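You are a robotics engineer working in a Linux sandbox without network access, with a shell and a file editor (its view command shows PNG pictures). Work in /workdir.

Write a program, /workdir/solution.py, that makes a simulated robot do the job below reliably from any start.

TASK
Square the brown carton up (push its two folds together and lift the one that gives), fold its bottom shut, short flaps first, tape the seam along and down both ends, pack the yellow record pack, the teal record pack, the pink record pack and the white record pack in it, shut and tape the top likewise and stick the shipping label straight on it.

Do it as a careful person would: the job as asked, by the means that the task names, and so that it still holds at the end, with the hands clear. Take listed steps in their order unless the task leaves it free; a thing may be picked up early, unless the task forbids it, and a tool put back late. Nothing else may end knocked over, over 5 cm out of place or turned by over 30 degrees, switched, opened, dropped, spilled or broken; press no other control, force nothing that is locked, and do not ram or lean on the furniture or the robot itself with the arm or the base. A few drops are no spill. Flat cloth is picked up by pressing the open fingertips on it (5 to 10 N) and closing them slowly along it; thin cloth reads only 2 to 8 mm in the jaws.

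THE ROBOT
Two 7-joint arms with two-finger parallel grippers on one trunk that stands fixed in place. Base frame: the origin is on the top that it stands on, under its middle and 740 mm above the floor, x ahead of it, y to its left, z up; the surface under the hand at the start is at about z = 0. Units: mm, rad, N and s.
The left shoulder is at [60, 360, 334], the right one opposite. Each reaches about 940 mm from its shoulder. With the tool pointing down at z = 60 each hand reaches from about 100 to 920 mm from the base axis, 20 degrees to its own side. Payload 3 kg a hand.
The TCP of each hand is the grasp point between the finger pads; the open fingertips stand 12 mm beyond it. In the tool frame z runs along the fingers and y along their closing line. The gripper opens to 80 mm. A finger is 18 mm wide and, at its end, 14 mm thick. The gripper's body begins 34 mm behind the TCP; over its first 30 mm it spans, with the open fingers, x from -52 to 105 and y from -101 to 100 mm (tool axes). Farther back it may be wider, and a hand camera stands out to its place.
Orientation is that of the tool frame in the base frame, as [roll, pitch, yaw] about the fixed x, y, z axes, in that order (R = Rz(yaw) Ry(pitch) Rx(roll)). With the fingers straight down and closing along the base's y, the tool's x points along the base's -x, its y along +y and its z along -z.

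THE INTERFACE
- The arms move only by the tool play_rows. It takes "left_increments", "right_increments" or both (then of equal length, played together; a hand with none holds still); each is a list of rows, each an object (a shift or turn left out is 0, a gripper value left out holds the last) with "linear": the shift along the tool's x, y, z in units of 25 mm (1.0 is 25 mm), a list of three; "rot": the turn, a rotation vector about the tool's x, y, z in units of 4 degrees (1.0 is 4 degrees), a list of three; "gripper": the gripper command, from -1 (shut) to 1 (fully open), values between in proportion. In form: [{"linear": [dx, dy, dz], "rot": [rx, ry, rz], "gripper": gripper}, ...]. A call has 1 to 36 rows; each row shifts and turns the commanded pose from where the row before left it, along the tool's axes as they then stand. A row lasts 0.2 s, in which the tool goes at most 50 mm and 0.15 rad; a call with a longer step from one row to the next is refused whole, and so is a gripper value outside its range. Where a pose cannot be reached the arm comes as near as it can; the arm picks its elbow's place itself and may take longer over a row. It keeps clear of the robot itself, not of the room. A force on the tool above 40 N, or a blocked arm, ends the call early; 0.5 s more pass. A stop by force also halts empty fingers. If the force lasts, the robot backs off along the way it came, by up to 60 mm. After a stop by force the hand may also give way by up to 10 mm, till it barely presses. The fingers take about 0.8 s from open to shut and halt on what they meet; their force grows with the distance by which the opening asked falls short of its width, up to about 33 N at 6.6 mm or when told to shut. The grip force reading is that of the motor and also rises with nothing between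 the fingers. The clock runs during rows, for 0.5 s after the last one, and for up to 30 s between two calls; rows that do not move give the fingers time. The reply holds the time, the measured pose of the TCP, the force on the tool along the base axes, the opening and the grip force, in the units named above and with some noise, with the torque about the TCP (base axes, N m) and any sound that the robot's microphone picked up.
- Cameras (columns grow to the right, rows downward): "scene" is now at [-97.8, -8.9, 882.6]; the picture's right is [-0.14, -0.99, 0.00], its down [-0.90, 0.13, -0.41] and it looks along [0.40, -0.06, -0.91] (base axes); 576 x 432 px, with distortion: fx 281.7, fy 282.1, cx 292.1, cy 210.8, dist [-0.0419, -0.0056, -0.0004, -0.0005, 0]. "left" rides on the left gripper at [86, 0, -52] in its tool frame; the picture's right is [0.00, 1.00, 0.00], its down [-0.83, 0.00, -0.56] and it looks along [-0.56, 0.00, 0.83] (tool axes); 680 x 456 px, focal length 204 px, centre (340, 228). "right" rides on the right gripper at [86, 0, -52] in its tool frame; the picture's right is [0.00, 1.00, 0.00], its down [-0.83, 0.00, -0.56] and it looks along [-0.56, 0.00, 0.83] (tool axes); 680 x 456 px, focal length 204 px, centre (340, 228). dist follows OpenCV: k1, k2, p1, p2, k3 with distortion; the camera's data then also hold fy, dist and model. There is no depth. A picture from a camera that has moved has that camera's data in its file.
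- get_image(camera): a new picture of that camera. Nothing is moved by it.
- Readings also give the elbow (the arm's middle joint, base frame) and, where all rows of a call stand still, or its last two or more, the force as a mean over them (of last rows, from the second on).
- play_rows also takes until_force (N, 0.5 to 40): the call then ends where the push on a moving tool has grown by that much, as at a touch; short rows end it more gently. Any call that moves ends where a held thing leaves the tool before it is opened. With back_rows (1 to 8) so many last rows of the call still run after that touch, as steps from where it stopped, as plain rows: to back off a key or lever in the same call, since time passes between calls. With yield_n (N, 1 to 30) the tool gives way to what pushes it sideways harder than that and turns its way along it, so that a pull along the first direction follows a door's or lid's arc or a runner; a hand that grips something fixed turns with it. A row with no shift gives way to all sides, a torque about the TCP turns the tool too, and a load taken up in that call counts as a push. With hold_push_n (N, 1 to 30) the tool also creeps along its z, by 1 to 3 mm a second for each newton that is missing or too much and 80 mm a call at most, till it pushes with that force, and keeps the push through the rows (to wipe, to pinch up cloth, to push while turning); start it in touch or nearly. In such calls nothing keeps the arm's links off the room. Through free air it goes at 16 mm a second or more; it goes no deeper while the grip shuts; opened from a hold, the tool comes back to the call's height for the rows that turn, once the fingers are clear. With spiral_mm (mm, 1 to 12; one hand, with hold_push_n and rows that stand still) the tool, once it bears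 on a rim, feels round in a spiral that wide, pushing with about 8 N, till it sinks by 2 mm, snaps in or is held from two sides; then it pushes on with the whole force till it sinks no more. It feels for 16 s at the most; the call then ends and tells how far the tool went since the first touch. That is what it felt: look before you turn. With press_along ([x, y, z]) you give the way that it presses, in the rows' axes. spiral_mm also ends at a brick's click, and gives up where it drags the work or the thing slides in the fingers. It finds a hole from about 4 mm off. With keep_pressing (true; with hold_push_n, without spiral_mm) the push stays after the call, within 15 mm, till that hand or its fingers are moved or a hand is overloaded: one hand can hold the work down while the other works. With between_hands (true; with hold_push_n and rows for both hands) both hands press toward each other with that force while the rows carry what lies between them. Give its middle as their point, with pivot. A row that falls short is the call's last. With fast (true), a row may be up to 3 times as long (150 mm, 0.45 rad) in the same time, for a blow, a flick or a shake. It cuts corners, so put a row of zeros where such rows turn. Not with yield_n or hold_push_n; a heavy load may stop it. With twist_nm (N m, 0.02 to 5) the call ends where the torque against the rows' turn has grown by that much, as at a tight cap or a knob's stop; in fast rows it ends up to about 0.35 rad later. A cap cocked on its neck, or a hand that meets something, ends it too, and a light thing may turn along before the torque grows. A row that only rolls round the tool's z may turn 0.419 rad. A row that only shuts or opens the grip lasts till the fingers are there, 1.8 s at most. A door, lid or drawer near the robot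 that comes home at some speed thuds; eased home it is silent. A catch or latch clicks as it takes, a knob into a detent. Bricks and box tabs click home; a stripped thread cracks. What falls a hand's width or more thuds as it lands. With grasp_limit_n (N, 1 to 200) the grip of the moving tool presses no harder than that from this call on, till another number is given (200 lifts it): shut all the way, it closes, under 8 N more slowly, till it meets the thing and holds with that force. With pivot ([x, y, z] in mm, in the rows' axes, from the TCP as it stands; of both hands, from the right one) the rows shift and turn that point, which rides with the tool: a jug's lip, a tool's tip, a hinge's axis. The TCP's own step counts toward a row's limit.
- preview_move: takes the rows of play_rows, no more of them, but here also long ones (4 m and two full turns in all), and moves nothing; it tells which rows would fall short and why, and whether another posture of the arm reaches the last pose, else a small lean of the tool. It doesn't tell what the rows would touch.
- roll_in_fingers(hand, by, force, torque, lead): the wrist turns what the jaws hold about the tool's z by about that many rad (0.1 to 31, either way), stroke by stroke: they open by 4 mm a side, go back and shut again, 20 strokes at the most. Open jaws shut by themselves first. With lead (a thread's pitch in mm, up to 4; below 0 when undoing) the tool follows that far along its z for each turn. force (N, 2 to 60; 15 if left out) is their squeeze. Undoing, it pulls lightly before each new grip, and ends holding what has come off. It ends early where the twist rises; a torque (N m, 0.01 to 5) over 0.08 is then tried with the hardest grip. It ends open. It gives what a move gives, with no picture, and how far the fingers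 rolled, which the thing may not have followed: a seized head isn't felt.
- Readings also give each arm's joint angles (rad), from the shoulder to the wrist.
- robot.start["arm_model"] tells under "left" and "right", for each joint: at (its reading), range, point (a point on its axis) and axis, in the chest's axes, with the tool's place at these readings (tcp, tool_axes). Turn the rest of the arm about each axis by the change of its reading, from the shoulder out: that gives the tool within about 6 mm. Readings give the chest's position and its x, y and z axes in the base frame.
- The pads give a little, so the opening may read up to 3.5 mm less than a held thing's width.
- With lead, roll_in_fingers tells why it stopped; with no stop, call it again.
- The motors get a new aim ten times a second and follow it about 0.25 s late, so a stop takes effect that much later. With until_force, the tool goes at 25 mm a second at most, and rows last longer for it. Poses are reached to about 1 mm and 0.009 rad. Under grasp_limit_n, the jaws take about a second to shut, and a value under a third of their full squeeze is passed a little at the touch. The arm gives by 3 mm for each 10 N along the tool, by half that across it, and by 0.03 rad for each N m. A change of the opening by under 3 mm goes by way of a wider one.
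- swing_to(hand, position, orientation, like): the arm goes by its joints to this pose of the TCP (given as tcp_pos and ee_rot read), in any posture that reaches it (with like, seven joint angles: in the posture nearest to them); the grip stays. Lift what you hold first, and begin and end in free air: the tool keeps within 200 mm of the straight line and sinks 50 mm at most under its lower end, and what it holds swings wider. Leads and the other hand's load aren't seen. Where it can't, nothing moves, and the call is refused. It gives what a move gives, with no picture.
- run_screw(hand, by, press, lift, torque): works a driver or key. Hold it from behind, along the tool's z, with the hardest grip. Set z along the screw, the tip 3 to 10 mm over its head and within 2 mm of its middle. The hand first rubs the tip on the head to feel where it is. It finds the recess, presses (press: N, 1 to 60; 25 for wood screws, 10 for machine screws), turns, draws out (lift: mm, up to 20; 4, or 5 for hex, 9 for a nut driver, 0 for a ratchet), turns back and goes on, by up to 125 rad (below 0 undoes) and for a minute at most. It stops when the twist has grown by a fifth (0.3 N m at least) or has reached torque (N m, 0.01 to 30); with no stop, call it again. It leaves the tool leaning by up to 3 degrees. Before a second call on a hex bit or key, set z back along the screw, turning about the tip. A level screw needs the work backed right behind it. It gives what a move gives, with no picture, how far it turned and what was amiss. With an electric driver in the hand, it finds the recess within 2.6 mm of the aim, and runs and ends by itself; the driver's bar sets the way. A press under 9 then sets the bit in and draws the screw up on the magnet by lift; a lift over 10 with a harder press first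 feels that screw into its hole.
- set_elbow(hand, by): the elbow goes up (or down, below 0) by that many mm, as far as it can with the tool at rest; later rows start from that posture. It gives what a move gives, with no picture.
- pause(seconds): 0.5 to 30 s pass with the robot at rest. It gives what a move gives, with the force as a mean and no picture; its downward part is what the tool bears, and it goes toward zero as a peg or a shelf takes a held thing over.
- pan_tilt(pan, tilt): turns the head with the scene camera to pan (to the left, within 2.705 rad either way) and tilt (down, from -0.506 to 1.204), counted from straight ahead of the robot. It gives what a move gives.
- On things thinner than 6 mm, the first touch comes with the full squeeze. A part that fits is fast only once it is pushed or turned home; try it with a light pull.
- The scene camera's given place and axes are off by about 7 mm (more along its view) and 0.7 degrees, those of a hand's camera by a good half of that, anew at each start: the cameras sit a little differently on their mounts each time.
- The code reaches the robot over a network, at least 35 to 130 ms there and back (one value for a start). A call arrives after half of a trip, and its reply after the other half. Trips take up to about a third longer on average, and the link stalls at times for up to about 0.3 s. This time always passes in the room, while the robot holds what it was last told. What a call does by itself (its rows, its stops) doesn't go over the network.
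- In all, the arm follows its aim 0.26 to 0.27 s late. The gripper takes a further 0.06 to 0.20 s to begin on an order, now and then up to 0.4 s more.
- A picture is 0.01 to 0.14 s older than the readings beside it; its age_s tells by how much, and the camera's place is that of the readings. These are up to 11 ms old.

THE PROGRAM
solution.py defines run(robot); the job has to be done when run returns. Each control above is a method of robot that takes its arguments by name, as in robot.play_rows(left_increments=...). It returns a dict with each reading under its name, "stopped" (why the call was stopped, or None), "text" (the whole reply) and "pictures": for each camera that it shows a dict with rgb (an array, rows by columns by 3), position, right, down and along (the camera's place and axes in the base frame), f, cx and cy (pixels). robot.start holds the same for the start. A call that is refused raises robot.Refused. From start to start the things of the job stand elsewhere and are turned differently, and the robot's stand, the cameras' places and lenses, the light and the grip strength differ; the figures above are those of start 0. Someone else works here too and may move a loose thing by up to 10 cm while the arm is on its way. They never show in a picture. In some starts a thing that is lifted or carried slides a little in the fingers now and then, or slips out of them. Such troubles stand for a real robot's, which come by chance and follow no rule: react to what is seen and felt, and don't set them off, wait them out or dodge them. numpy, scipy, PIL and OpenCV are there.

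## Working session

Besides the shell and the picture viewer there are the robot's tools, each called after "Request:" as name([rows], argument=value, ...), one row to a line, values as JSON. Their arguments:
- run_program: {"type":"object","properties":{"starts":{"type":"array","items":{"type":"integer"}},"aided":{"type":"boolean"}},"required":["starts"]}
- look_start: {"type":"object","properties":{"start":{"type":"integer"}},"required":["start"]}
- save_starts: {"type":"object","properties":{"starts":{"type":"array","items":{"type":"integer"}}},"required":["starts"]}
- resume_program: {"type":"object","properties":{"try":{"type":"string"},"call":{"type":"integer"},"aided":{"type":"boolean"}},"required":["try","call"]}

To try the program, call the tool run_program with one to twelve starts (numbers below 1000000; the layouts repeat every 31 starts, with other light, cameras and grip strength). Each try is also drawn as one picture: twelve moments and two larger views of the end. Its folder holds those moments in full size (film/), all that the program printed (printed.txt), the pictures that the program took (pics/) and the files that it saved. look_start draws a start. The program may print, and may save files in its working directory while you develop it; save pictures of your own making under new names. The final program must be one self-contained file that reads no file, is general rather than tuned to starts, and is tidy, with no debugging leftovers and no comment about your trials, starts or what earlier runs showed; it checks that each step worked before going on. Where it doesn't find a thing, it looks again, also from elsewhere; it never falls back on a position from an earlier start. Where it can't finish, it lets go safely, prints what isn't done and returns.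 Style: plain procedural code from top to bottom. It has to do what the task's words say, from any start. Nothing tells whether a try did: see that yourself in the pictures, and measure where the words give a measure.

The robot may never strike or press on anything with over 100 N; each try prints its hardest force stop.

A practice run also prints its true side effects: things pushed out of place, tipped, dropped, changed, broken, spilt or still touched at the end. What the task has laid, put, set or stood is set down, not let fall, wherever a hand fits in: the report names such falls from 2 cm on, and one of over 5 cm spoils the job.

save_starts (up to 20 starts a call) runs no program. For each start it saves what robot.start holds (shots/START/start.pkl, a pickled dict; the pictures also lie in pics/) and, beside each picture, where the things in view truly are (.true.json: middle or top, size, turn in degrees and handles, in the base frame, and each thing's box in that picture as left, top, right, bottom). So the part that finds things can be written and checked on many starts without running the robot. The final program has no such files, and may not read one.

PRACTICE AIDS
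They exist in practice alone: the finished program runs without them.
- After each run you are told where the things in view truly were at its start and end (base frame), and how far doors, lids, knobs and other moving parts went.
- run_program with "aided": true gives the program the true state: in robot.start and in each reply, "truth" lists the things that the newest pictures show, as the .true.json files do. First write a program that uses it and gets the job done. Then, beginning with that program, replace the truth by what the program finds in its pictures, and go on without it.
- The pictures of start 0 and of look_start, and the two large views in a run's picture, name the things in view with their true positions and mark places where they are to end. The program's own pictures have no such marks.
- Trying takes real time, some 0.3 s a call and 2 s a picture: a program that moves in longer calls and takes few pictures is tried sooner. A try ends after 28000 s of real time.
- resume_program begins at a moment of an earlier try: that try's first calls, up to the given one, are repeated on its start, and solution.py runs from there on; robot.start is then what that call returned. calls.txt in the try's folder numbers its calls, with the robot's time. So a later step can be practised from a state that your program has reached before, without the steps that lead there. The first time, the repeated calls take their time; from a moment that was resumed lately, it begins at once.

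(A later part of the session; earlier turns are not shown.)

```bash
cd /workdir; ls; ls dev; wc -l src/*.py
```

```text
__pycache__
dev
pics
runs
shots
solution.py
src
start0
all.sh
b.sh
blame.py
ctx.sh
e1.py
ed.py
ev.py
fake.py
gun.py
hv.py
kin.py
last.sh
lib1.py
lib2.py
mk.sh
model.py
mont.py
off.py
off2.py
old
opt1.py
opt2.py
opt3.py
opt4.py
opt5.py
opt6.py
opt7.py
r25.py
rec.py
res.sh
rp.py
s1.py
s2.py
s3.py
s4.py
s5.py
s6.py
s7.py
show.py
sv.py
t1.py
t2.py
t3.py
t4.py
t5.py
t6.py
tables.json
vis.py
why.py
world.py
  284 src/a_base.py
  296 src/b_arm.py
  416 src/c_see.py
   13 src/c_truth.py
  868 src/d_job.py
   74 src/z_dev.py
 1951 total
```

```bash
cd /workdir; cat src/a_base.py src/b_arm.py
```

```text
"""Squares the carton up, tapes its bottom, packs the four record packs, tapes its top and labels it.

Lengths are in mm and angles in degrees, but joint angles in rad.  A pose is a pair (position, axes),
and a way is a list of poses.
"""
import re
from contextlib import suppress
from functools import lru_cache

import cv2
import numpy as np
from scipy.linalg import block_diag
from scipy.spatial.transform import Rotation

L, R, SCENE = 'left', 'right', 'scene'
X, Y, Z = np.eye(3)
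PACKS = ('yellow', 'teal', 'pink', 'white')

STATE = {}   # the robot, its newest readings and what has been measured
AIM = {}     # hand -> its commanded pose
LOAD = {}    # hand -> balls (x, y, z, radius in the tool frame) round what it carries
PLACES = {}  # name -> the pose in which a loose thing was last seen or left
THINGS = {}  # name -> box round a thing that the arms have to keep clear of
HEARD = []   # sounds that the microphone has picked up


class Trouble(Exception):
    """A step did not work."""


class Unseen(Trouble):
    """A thing does not show in the pictures."""


class Slipped(Trouble):
    """What a hand held has left it."""


# ---------------------------------------------------------------- geometry

def vec(*numbers):
    return np.array(numbers, float)


def unit(v):
    return v / np.linalg.norm(v, axis=-1, keepdims=True)


def length(v):
    return np.linalg.norm(v, axis=-1)


def sin(angle):
    return np.sin(np.radians(angle))


def cos(angle):
    return np.cos(np.radians(angle))


def rot(axis, angle):
    return Rotation.from_rotvec(np.multiply.outer(np.radians(angle), axis)).as_matrix()


def azimuth(v):
    return np.degrees(np.arctan2(v[1], v[0]))


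def wrapped(angle, period=360):
    return (angle + period / 2) % period - period / 2


def frame(z, x):
    """Axes with this z, and with x as near to the given one as it can be."""
    z = unit(z)
    x = unit(x - z * (x @ z))
    return np.column_stack([x, np.cross(z, x), z])


def leaning(out, lean, camera):
    """Tool axes with the fingers down, the wrist leant toward out and the hand camera on the given side."""
    return frame(-Z * cos(lean) - out * sin(lean), camera)


def touching(point, normal, axes, opening=0):
    """The pose in which the fingertips, centred on the point, just touch the plane through it."""
    depth = 9 * abs(normal @ axes[:, 0]) + (opening / 2 + 14) * abs(normal @ axes[:, 1])
    return point - 12 * axes[:, 2] + depth * normal, axes


def viewing(eye, target, up):
    """The pose that puts the hand camera at eye, looking at the target."""
    view = frame(target - eye, up)
    axes = view @ rot(Y, 34.3)
    return eye - axes @ vec(86, 0, -52), axes


def box(centre, size, axes=np.eye(3)):
    return dict(centre=vec(*centre), half=vec(*size) / 2, axes=axes)


def gap(centres, radii, block):
    """Distances from balls to a box."""
    d = np.abs((centres - block['centre']) @ block['axes']) - block['half']
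    return length(np.maximum(d, 0)) + np.minimum(d.max(-1), 0) - radii


def apart(centres, radii, centres2, radii2):
    """The least distance between two sets of balls."""
    return (length(centres[..., :, None, :] - centres2[..., None, :, :]) - radii[:, None] - radii2).min((-1, -2))


def between(a, b, count):
    """So many poses, evenly spaced after a and ending with b."""
    turn = Rotation.from_matrix(a[1].T @ b[1]).as_rotvec()
    shares = np.arange(1, count + 1)[:, None] / count
    return list(zip(a[0] + shares * (b[0] - a[0]), a[1] @ Rotation.from_rotvec(shares * turn).as_matrix()))


def steps(a, b, stride, turn):
    """How many steps of at most stride mm and turn rad lead from pose a to pose b."""
    need = max(length(b[0] - a[0]) / stride, Rotation.from_matrix(a[1].T @ b[1]).magnitude() / turn)
    return max(1, int(np.ceil(need - 1e-6)))


def in_step(ways, stride=24, turn=0.11):
    """The hands' ways cut into short steps that they take together."""
    fine = {hand: way[:1] for hand, way in ways.items()}
    for poses in list(zip(*ways.values()))[1:]:
        count = max(steps(fine[hand][-1], pose, stride, turn) for hand, pose in zip(ways, poses))
        for hand, pose in zip(ways, poses):
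            fine[hand] += between(fine[hand][-1], pose, count)
    return fine


def both(poses):
    """A way for each hand, from a list of {hand: pose}."""
    return {hand: [pose[hand] for pose in poses] for hand in (L, R)}


def script(moves):
    """One way for each hand from a row of moves; a hand that a move leaves out holds still."""
    ways = {L: [], R: []}
    for move in moves:
        count = len(next(iter(move.values())))
        for hand in ways:
            ways[hand] += move.get(hand, ways[hand][-1:] * count)
    return ways


# ---------------------------------------------------------------- readings and straight moves

def other(hand):
    return L if hand == R else R


def measured(hand):
    now = STATE['readings']
    return vec(*now[hand + '_tcp_pos']), Rotation.from_euler('xyz', now[hand + '_ee_rot']).as_matrix()


def force(hand):
    now = STATE['readings']
    return vec(*now.get(hand + '_mean force', now[hand + '_ft_force']))


def width(hand):
    return STATE['readings'][hand + '_width']


def joints(hand):
    return vec(*STATE['readings'][hand + '_joint angles'])


def command(name, **arguments):
    """Calls a control that moves the robot, and tells why it was stopped ('' if it was not)."""
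    reply = STATE['readings'] = getattr(STATE['robot'], name)(**arguments)
    HEARD.extend(re.findall(r'\w+', reply.get('heard') or ''))
    stopped = reply['stopped'] or ''
    if stopped:
        AIM.update({hand: measured(hand) for hand in (L, R)})
    if 'left the tool' in stopped:
        STATE.pop('held', None)
        LOAD.clear()
        raise Slipped('it slipped out of the fingers')
    return stopped


def rows(way, opening):
    result = []
    for (p, axes), (p2, axes2) in zip(way, way[1:]):
        turn = np.degrees(Rotation.from_matrix(axes.T @ axes2).as_rotvec())
        result.append({'linear': ((p2 - p) @ axes / 25).tolist(), 'rot': (turn / 4).tolist()})
        if opening is not None:
            result[-1]['gripper'] = opening / 40 - 1
    return result


def play(ways, grips=None, stride=45, turn=0.14, rest=0, retries=0, **options):
    """Moves the hands together along their ways, and then holds still for rest rows.

    After a stop by force it creeps on past that place, so many times.
    """
    ways = in_step({hand: [AIM[hand]] + way + way[-1:] * rest for hand, way in ways.items()}, stride, turn)
    count = len(next(iter(ways.values())))
    for first in range(0, count - 1, 36):
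        before = dict(AIM)
        part = {hand: way[first:first + 37] for hand, way in ways.items()}
        increments = {hand + '_increments': rows(way, (grips or {}).get(hand)) for hand, way in part.items()}
        stopped = command('play_rows', **increments, **options)
        if stopped and retries:
            row = re.search(r'row (\d+)', stopped)
            onward = min(first + (int(row[1]) - 1 if row else 36), count - 1)
            remaining = {hand: ways.get(hand, [before[hand]] * count)[onward:] for hand in (L, R)}
            play({hand: way[:3] for hand, way in remaining.items()}, grips, 1.5, turn, 0, retries - 1)
            return play({hand: way[3:] or way[-1:] for hand, way in remaining.items()},
                        grips, stride, turn, rest, retries - 1)
        if stopped:
            raise Trouble(stopped)
        for hand, way in part.items():
            AIM[hand] = (measured(hand)[0], way[-1][1]) if 'hold_push_n' in options else way[-1]
        for hand, way in part.items():
            if any(key.startswith(hand + ' hand out of reach') for key in STATE['readings']):
                AIM[hand] = measured(hand)
                if steps(AIM[hand], way[-1], 12, 0.08) > 1:
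                    raise Trouble('a pose is out of reach')


def go(hand, *poses, grip=None, **options):
    play({hand: list(poses) or [AIM[hand]]}, {hand: grip}, **options)


def moved(pose, shift):
    return pose[0] + shift, pose[1]


def shift(hand, by, **options):
    go(hand, moved(AIM[hand], by), **options)


def feel(shifts, newtons, stride=1.5):
    """Shifts the hands slowly until they meet something, and tells whether they did."""
    start = dict(AIM)
    ways = in_step({hand: [start[hand], moved(start[hand], by)] for hand, by in shifts.items()}, stride)
    stopped = command('play_rows', until_force=newtons,
                      **{hand + '_increments': rows(way, None) for hand, way in ways.items()})
    for hand, by in shifts.items():
        if not stopped:
            AIM[hand] = ways[hand][-1]
        elif "row's line" in stopped:
            AIM[hand] = moved(start[hand], unit(by) * ((measured(hand)[0] - start[hand][0]) @ unit(by)))
    return bool(stopped)


def bear_down(hand, newtons, weight=0):
    """Raises or lowers the hand till it presses down with that force, and tells by how much it did."""
    start = AIM[hand][0]
    for _ in range(6):
        excess = force(hand)[2] + weight - newtons
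        if abs(excess) < 1.5:
            return AIM[hand][0] - start
        shift(hand, Z * np.clip(excess / 2.5, -2.5, 2.5), stride=1.3, rest=3, retries=1)
    raise Trouble('the carton is not where the hand should press on it')


def slide(hand, pose, newtons, stride):
    """Slides the fingertips, pressed down with that force, to the pose's place on what they touch."""
    for _ in range(4):
        height = AIM[hand][0][2] + (AIM[hand][1] - pose[1])[2] @ vec(9 * np.sign(-pose[1][2, 0]), 0, 12)
        try:
            return go(hand, (vec(*pose[0][:2], height), pose[1]), stride=stride, turn=0.05, rest=2,
                      hold_push_n=newtons, press_along=unit(-(AIM[hand][1] + pose[1])[2]).tolist())
        except Trouble:
            continue
    raise Trouble('the fingertips do not slide on')


def settle(*hands):
    """Takes out what is left between the commanded poses and the measured ones."""
    ways = {hand: [AIM[hand]] for hand in hands}
    AIM.update({hand: measured(hand) for hand in hands})
    play(ways)


# ---------------------------------------------------------------- the arms: postures and swings

LOWEST = vec(-2.862, -1.728, -2.862, 0.105, -2.862, -0.576, -3.648)
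HIGHEST = vec(2.862, 1.728, 2.862, 3.037, 2.862, 3.124, 2.077)
EASY = vec(0, 0, 0, 2.3, 0, 1.2, -0.8)
ASIDE = {L: vec(-2.1, 0.25, 0.7, 1.9, -0.2, 1.1, -0.6), R: vec(0.15, -0.3, -1.6, 2.1, -0.3, 1.1, -0.6)}
SHOULDER = {L: vec(60, 360, 334), R: vec(60, -360, 334)}
SIGN = {L: -1, R: 1}
UPPER_ARM, FOREARM, WRIST = vec(82.5, 0, 316), vec(-82.5, 0, 384), vec(-88, 0, 207)
FIXED = [box((0, 0, 450), (50, 50, 900)), box((0, 0, 25), (110, 110, 50)), box((0, 0, 75), (190, 46, 30)),
         box((300, -150, -20), (900, 1600, 40))]  # the head's post, its foot, its bracket and the table


def ball_rows(*strings):
    """Balls (link, x, y, z, radius) from strings of them (link, first centre, last centre, radius, count)."""
    return np.array([(link, *centre, radius) for link, first, last, radius, count in strings
                     for centre in np.linspace(first, last, count)])


BODY = ball_rows(
    (6, (0, 47, 3), (0, 56, -30), 9, 3), (6, (0, -47, 3), (0, -56, -30), 9, 3),
    (6, (0, -82, -54), (0, 82, -54), 21, 7), (6, (0, -80, -90), (0, 80, -90), 22, 5), (6, (0, 0, -85), 0, 32, 1),
    (6, (-36, 0, -65), 0, 21, 1), (6, (93, 0, -66), 0, 20, 1), (6, (60, 0, -87), 0, 8, 1),
    (6, (-45, 45, -138), 0, 24, 1), (6, (0, 0, -135), (0, 0, -255), 46, 4),
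    (4, (0, -5, 0), (0, 75, 0), 50, 3), (4, (0, 85, -50), (0, 60, -160), 32, 3),
    (4, (0, 0, -200), (0, 0, -310), 56, 3), (3, (0, -55, 0), (0, 55, 0), 58, 3),
    (2, (0, 0, 250), (0, 0, 90), 58, 3), (0, (0, -65, 0), (0, 65, 0), 60, 3), (0, (0, 0, -100), (0, 0, -300), 62, 4))
AT_PALM, AT_WRIST, AT_FOREARM, AT_UPPER_ARM, AT_SHOULDER, AT_BASE = 6, 27, 30, 39, 42, 45  # where parts begin in BODY


def about_z(angle):
    c, s, o = np.cos(angle), np.sin(angle), np.zeros_like(angle)
    return np.stack([c, -s, o, s, c, o, o, o, o + 1], -1).reshape(np.shape(angle) + (3, 3))


def about_y(angle):
    c, s, o = np.cos(angle), np.sin(angle), np.zeros_like(angle)
    return np.stack([c, o, s, o, o + 1, o, -s, o, c], -1).reshape(np.shape(angle) + (3, 3))


def links(hand, q):
    """Origins and axes of the seven links in the postures q; the last link is the tool."""
    axes = [np.eye(3)]
    for k in range(7):
        axes.append(axes[-1] @ (about_y(q[..., k]) if k % 2 else about_z(SIGN[hand] * q[..., k])))
    elbow = SHOULDER[hand] + axes[3] @ UPPER_ARM
    wrist = elbow + axes[4] @ FOREARM
    shoulder = np.broadcast_to(SHOULDER[hand], elbow.shape)
    origins = [shoulder, shoulder, shoulder, elbow, wrist, wrist, wrist + axes[6] @ WRIST]
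    return np.stack(origins, -2), np.stack(axes[1:], -3)


def tool(hand, q):
    origins, axes = links(hand, q)
    return origins[..., 6, :], axes[..., 6, :, :]


def balls(hand, q, body=BODY):
    origins, axes = links(hand, q)
    k = body[:, 0].astype(int)
    return origins[..., k, :] + (axes[..., k, :, :] @ body[:, 1:4, None])[..., 0], body[:, 4]


def postures(hand, pose):
    """Postures, all somewhat different, that put the tool in this pose."""
    q7 = np.linspace(LOWEST[6], HIGHEST[6], 230)
    flange = pose[1] @ about_z(-SIGN[hand] * q7)
    back = np.einsum('nji,nj->ni', flange, SHOULDER[hand] - pose[0] + flange @ WRIST)
    a, b = length(UPPER_ARM), length(FOREARM)
    found = []
    with np.errstate(invalid='ignore'):
        q4 = np.arccos((length(back) ** 2 - a * a - b * b) / (2 * a * b)) + np.arccos(UPPER_ARM @ FOREARM / (a * b))
        folded = -FOREARM - about_y(-q4) @ UPPER_ARM
        for wrist_side in (1, -1):
            q6 = wrist_side * np.arccos(folded[:, 2] / length(back[:, ::2])) - np.arctan2(back[:, 0], back[:, 2])
            q6 = wrapped(q6 - 1.3, 2 * np.pi) + 1.3
            turned = np.einsum('nij,nj->ni', about_y(q6), back)
            q5 = wrapped(np.arctan2(0, folded[:, 0]) - np.arctan2(turned[:, 1], turned[:, 0]), 2 * np.pi)
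            upper = flange @ about_y(-q6) @ about_z(-q5) @ about_y(-q4)
            for side in (1, -1):
                q1 = np.arctan2(side * upper[:, 1, 2], side * upper[:, 0, 2])
                q2 = side * np.arccos(np.clip(upper[:, 2, 2], -1, 1))
                q3 = np.arctan2(side * upper[:, 2, 1], -side * upper[:, 2, 0])
                found.append(np.stack([SIGN[hand] * q1, q2, SIGN[hand] * q3, q4, SIGN[hand] * q5, q6, q7], 1))
    found = np.vstack(found)
    kept = np.empty((0, 7))
    for q in found[((found > LOWEST + 0.02) & (found < HIGHEST - 0.02)).all(1)]:
        if (np.abs(kept - q).max(1) > 0.12).all():
            kept = np.vstack([kept, q])
    return kept


def trace(hand, starts, way):
    """The postures (step, start, joint) through which the arm follows the way, moving its joints the least."""
    result = [np.atleast_2d(starts)]
    for p, wanted in in_step({hand: way}, 25, 0.12)[hand][1:]:
        q = result[-1]
        for _ in range(3):
            origins, axes = links(hand, q)
            spins = np.where(np.arange(7)[:, None] % 2, axes[..., 1], SIGN[hand] * axes[..., 2])
            jacobian = np.concatenate([np.cross(spins, origins[:, 6:] - origins) / 1000, spins], -1)
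            error = np.hstack([(p - origins[:, 6]) / 1000, np.cross(axes[:, 6], wanted, axis=-2).sum(-1) / 2])
            normal = jacobian.swapaxes(1, 2) @ jacobian + 1e-5 * np.eye(6)
            q = q + (jacobian @ np.linalg.solve(normal, error[..., None]))[..., 0]
        result.append(q)
    return np.array(result)


def room():
    return FIXED + list(THINGS.values())


def strain(hand, traced, work=(), alone=False):
    """For each start of a trace, how near it comes to joint limits and to things (1 is about touching).

    The hand and wrist may enter the boxes in work.  If alone, the other arm counts only with its base.
    """
    slack = np.minimum(traced - LOWEST, HIGHEST - traced).min((0, 2)).clip(-1)
    slack[np.abs(np.diff(traced, axis=0, prepend=traced[:1])).max((0, 2)) > 0.5] = -1
    c, r = balls(hand, traced)
    c2, r2 = balls(other(hand), joints(other(hand)), BODY[AT_BASE if alone else AT_PALM:])

    def nearest(first, last, blocks):
        return [gap(c[..., first:last, :], r[first:last], block).min((0, 2)) for block in blocks]

    def from_mate(first, last):
        return [apart(c[..., first:last, :], r[first:last], c2, r2).min(0)]

    palm = np.min(nearest(AT_PALM, AT_WRIST, room()) + from_mate(AT_PALM, AT_WRIST), 0)
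    arm = np.min(nearest(AT_WRIST, AT_BASE, room()) + from_mate(AT_WRIST, AT_BASE)
                 + nearest(AT_FOREARM + 3, AT_BASE, work), 0)
    own = apart(c[..., :AT_FOREARM, :], r[:AT_FOREARM], c[..., AT_UPPER_ARM:, :], r[AT_UPPER_ARM:]).min(0)
    inward = (SIGN[hand] * (links(hand, traced)[0][..., 3, 1] - SHOULDER[hand][1])).max(0)
    stretch = 0.55 - traced[..., 3].min(0).clip(0)
    return (np.exp(-palm / 3) + np.exp(-slack / 0.04) + np.exp(-arm / 12) + np.exp(-own / 12) + np.exp(stretch / 0.08)
            + ((inward - 60).clip(0) / 400) ** 2 + 0.03 * length(traced[0] - EASY))


def ranked(hand, way, work=(), alone=False):
    """(strain, posture) for the postures in which the way can be begun, the best one first."""
    starts = postures(hand, way[0])
    if not len(starts):
        return [(np.inf, None)]
    costs = strain(hand, trace(hand, starts, way), work, alone) + 0.02 * length(starts - joints(hand))
    costs += 0.2 * (np.abs(starts[:, 1]) < 0.15)  # with the upper arm upright, a swing leaves its turn to chance
    return [(costs[k], starts[k]) for k in np.argsort(costs)]


def clearance(hand, q, blocks):
    """How much room the arm and its load have in the postures q."""
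    load = np.insert(LOAD.get(hand, np.empty((0, 4))), 0, 6, axis=1)
    c, r = balls(hand, q, np.vstack([load, BODY]))
    near, far, end = (len(load) + k for k in (AT_FOREARM, AT_UPPER_ARM, AT_SHOULDER))
    gaps = [gap(c[..., :end, :], r[:end], block).min(-1) for block in blocks]
    gaps.append(apart(c[..., :end, :], r[:end], *balls(other(hand), joints(other(hand)))) - 30)
    gaps.append(apart(c[..., :near, :], r[:near], c[..., far:, :], r[far:]) - 15)
    return np.min(gaps + [100 * q[..., 3] - 40], 0)


def route(hand, goal, blocks, seed):
    """Postures from the present one to the goal, with free straight moves of the joints between them."""
    start = joints(hand)
    ends = clearance(hand, np.array([start, goal]), blocks) - 3
    random = np.random.default_rng(seed)

    def reach(a, b):
        q = np.linspace(a, b, int(np.abs(b - a).max() / 0.07) + 2)
        need = np.minimum(ends[0] + 25 * length(q - start), ends[1] + 25 * length(q - goal)).clip(max=35)
        for k in range(0, len(q), 12):
            tight = clearance(hand, q[k:k + 12], blocks) < need[k:k + 12]
            if tight.any():
                return q[:k + np.argmax(tight)], False
        return q, True

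    def shortened(path):
        short = [start]
        while len(path) > 1:
            path = path[next(k for k in range(len(path) - 1, 0, -1) if k == 1 or reach(path[0], path[k])[1]):]
            short.append(path[0])
        return short

    def grow(tree, q):
        branch = min(tree, key=lambda path: np.sum((path[-1] - q) ** 2))
        free, arrived = reach(branch[-1], q)
        tree += [branch + [k] for k in (free if arrived else free[:-2])[:0:-8][::-1]]
        return arrived

    if reach(start, goal)[1]:
        return [start, goal]
    trees, found = [[[start]], [[goal]]], []
    for k in range(500):
        scatter = random.normal(0, min(0.3 + k / 60, 1.1), 7)
        grow(trees[k % 2], np.clip(start + (goal - start) * random.uniform() + scatter, LOWEST + 0.2, HIGHEST - 0.2))
        if grow(trees[1 - k % 2], trees[k % 2][-1][-1]):
            found.append(shortened(trees[0][-1] + trees[1][-1][-2::-1]))
            trees = [[[start]], [[goal]]]
        if found and k + 10 * len(found) > 50:
            break
    if not found:
        raise Trouble('there is no free way for the %s arm' % hand)
    path = min(found, key=lambda path: length(np.diff(path, axis=0)).sum())
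    for share in (1, 0.5, 0.3):
        for k in range(1, len(path) - 1):
            for joint in np.eye(7):
                q = path[k] + share * joint * ((path[k - 1] + path[k + 1]) / 2 - path[k])
                if reach(q, path[k - 1])[1] and reach(q, path[k + 1])[1]:
                    path[k] = q
    return shortened(path)


def legs(hand, a, b):
    """The move from posture a to b, cut into swings in which the tool keeps near to a straight line."""
    p = tool(hand, np.linspace(a, b, 20))[0]
    if length(p - np.linspace(p[0], p[-1], 20)).max() < 160 and p[:, 2].min() > min(p[0, 2], p[-1, 2]) - 35:
        return [b]
    return legs(hand, a, (a + b) / 2) + legs(hand, (a + b) / 2, b)


def swing(hand, q, blocks, halvings=2):
    """Swings the arm into a posture and tells whether it got there.  A refused swing is halved, or done by rows."""
    pose = tool(hand, q)
    try:
        stopped = command('swing_to', hand=hand, position=pose[0].tolist(), like=q.tolist(),
                          orientation=Rotation.from_matrix(pose[1]).as_euler('xyz').tolist())
    except STATE['robot'].Refused:
        way = list(zip(*tool(hand, np.linspace(joints(hand), q, 6))))
        traced = trace(hand, joints(hand), way)[:, 0]
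        free = clearance(hand, traced, blocks)
        within = np.all((traced > LOWEST + 0.02) & (traced < HIGHEST - 0.02))
        if not (within and np.abs(traced[-1] - q).max() < 0.25 and free.min() > min(25, free[0] - 5, free[-1] - 5)):
            halves = (joints(hand) + q) / 2, q
            return halvings > 0 and all(swing(hand, half, blocks, halvings - 1) for half in halves)
        go(hand, *way[1:], stride=30, turn=0.1)
    else:
        if stopped:
            raise Trouble(stopped)
        AIM[hand] = pose if steps(pose, measured(hand), 6, 0.04) == 1 else measured(hand)
    return np.abs(joints(hand) - q).max() < 0.3


def travel(hand, goal, work=()):
    """Takes the arm to a posture, round everything that is in the way."""
    blocks = room() + list(work)
    if np.abs(joints(hand) - goal).max() < 0.02:
        return
    for seed in range(3):
        path = route(hand, goal, blocks, seed)
        if all(swing(hand, q, blocks) for a, b in zip(path, path[1:]) for q in legs(hand, a, b)):
            return
    raise Trouble('the %s arm does not get into its posture' % hand)


def take_best(options, work):
    """Travels to the best of the options (strain, {hand: posture}, result) that can be reached; gives its result."""
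    failed = []
    for cost, goals, result in sorted(options, key=lambda option: option[0]):
        if cost > 4 or len(failed) > 2:
            break
        if any(np.abs(goals[hand] - q).max() < 0.6 for hand, q in failed):
            continue
        try:
            for hand in sorted(goals, key=lambda hand: clearance(hand, goals[hand], []) < 10):
                travel(hand, goals[hand], work)
            return result
        except Slipped:
            raise
        except Trouble:
            failed.append((hand, goals[hand]))
    raise Trouble('no posture of the arms reaches there')


def hop(hand, *ways, work=(), alone=False):
    """Takes the arm to the beginning of the way that it can follow best, and tells which one that is."""
    return take_best([(cost, {hand: q}, k) for k, way in enumerate(ways)
                      for cost, q in ranked(hand, way, work, alone)], work)


def hop_both(ways, work=()):
    """Takes both arms to the beginnings of their ways, in postures in which they keep clear of each other."""
    ways = in_step(ways)
    starts, costs, bodies = {}, {}, {}
    for hand in (L, R):
        good = ranked(hand, ways[hand], work, alone=True)
        if good[0][1] is None:
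            raise Trouble('the %s arm does not reach there' % hand)
        good = good[:max(4, sum(cost < good[0][0] + 0.3 for cost, _ in good))]
        costs[hand], starts[hand] = zip(*good[::len(good) // 20 + 1])
        bodies[hand] = balls(hand, trace(hand, np.array(starts[hand]), ways[hand])[::2], BODY[AT_PALM:AT_SHOULDER])
    options = []
    for a, left in enumerate(starts[L]):
        gaps = apart(bodies[L][0][:, a, None], bodies[L][1], *bodies[R]).min(0)
        options += [(costs[L][a] + costs[R][b] + np.exp(-gaps[b] / 10), {L: left, R: right}, None)
                    for b, right in enumerate(starts[R])]
    take_best(options, work)
```

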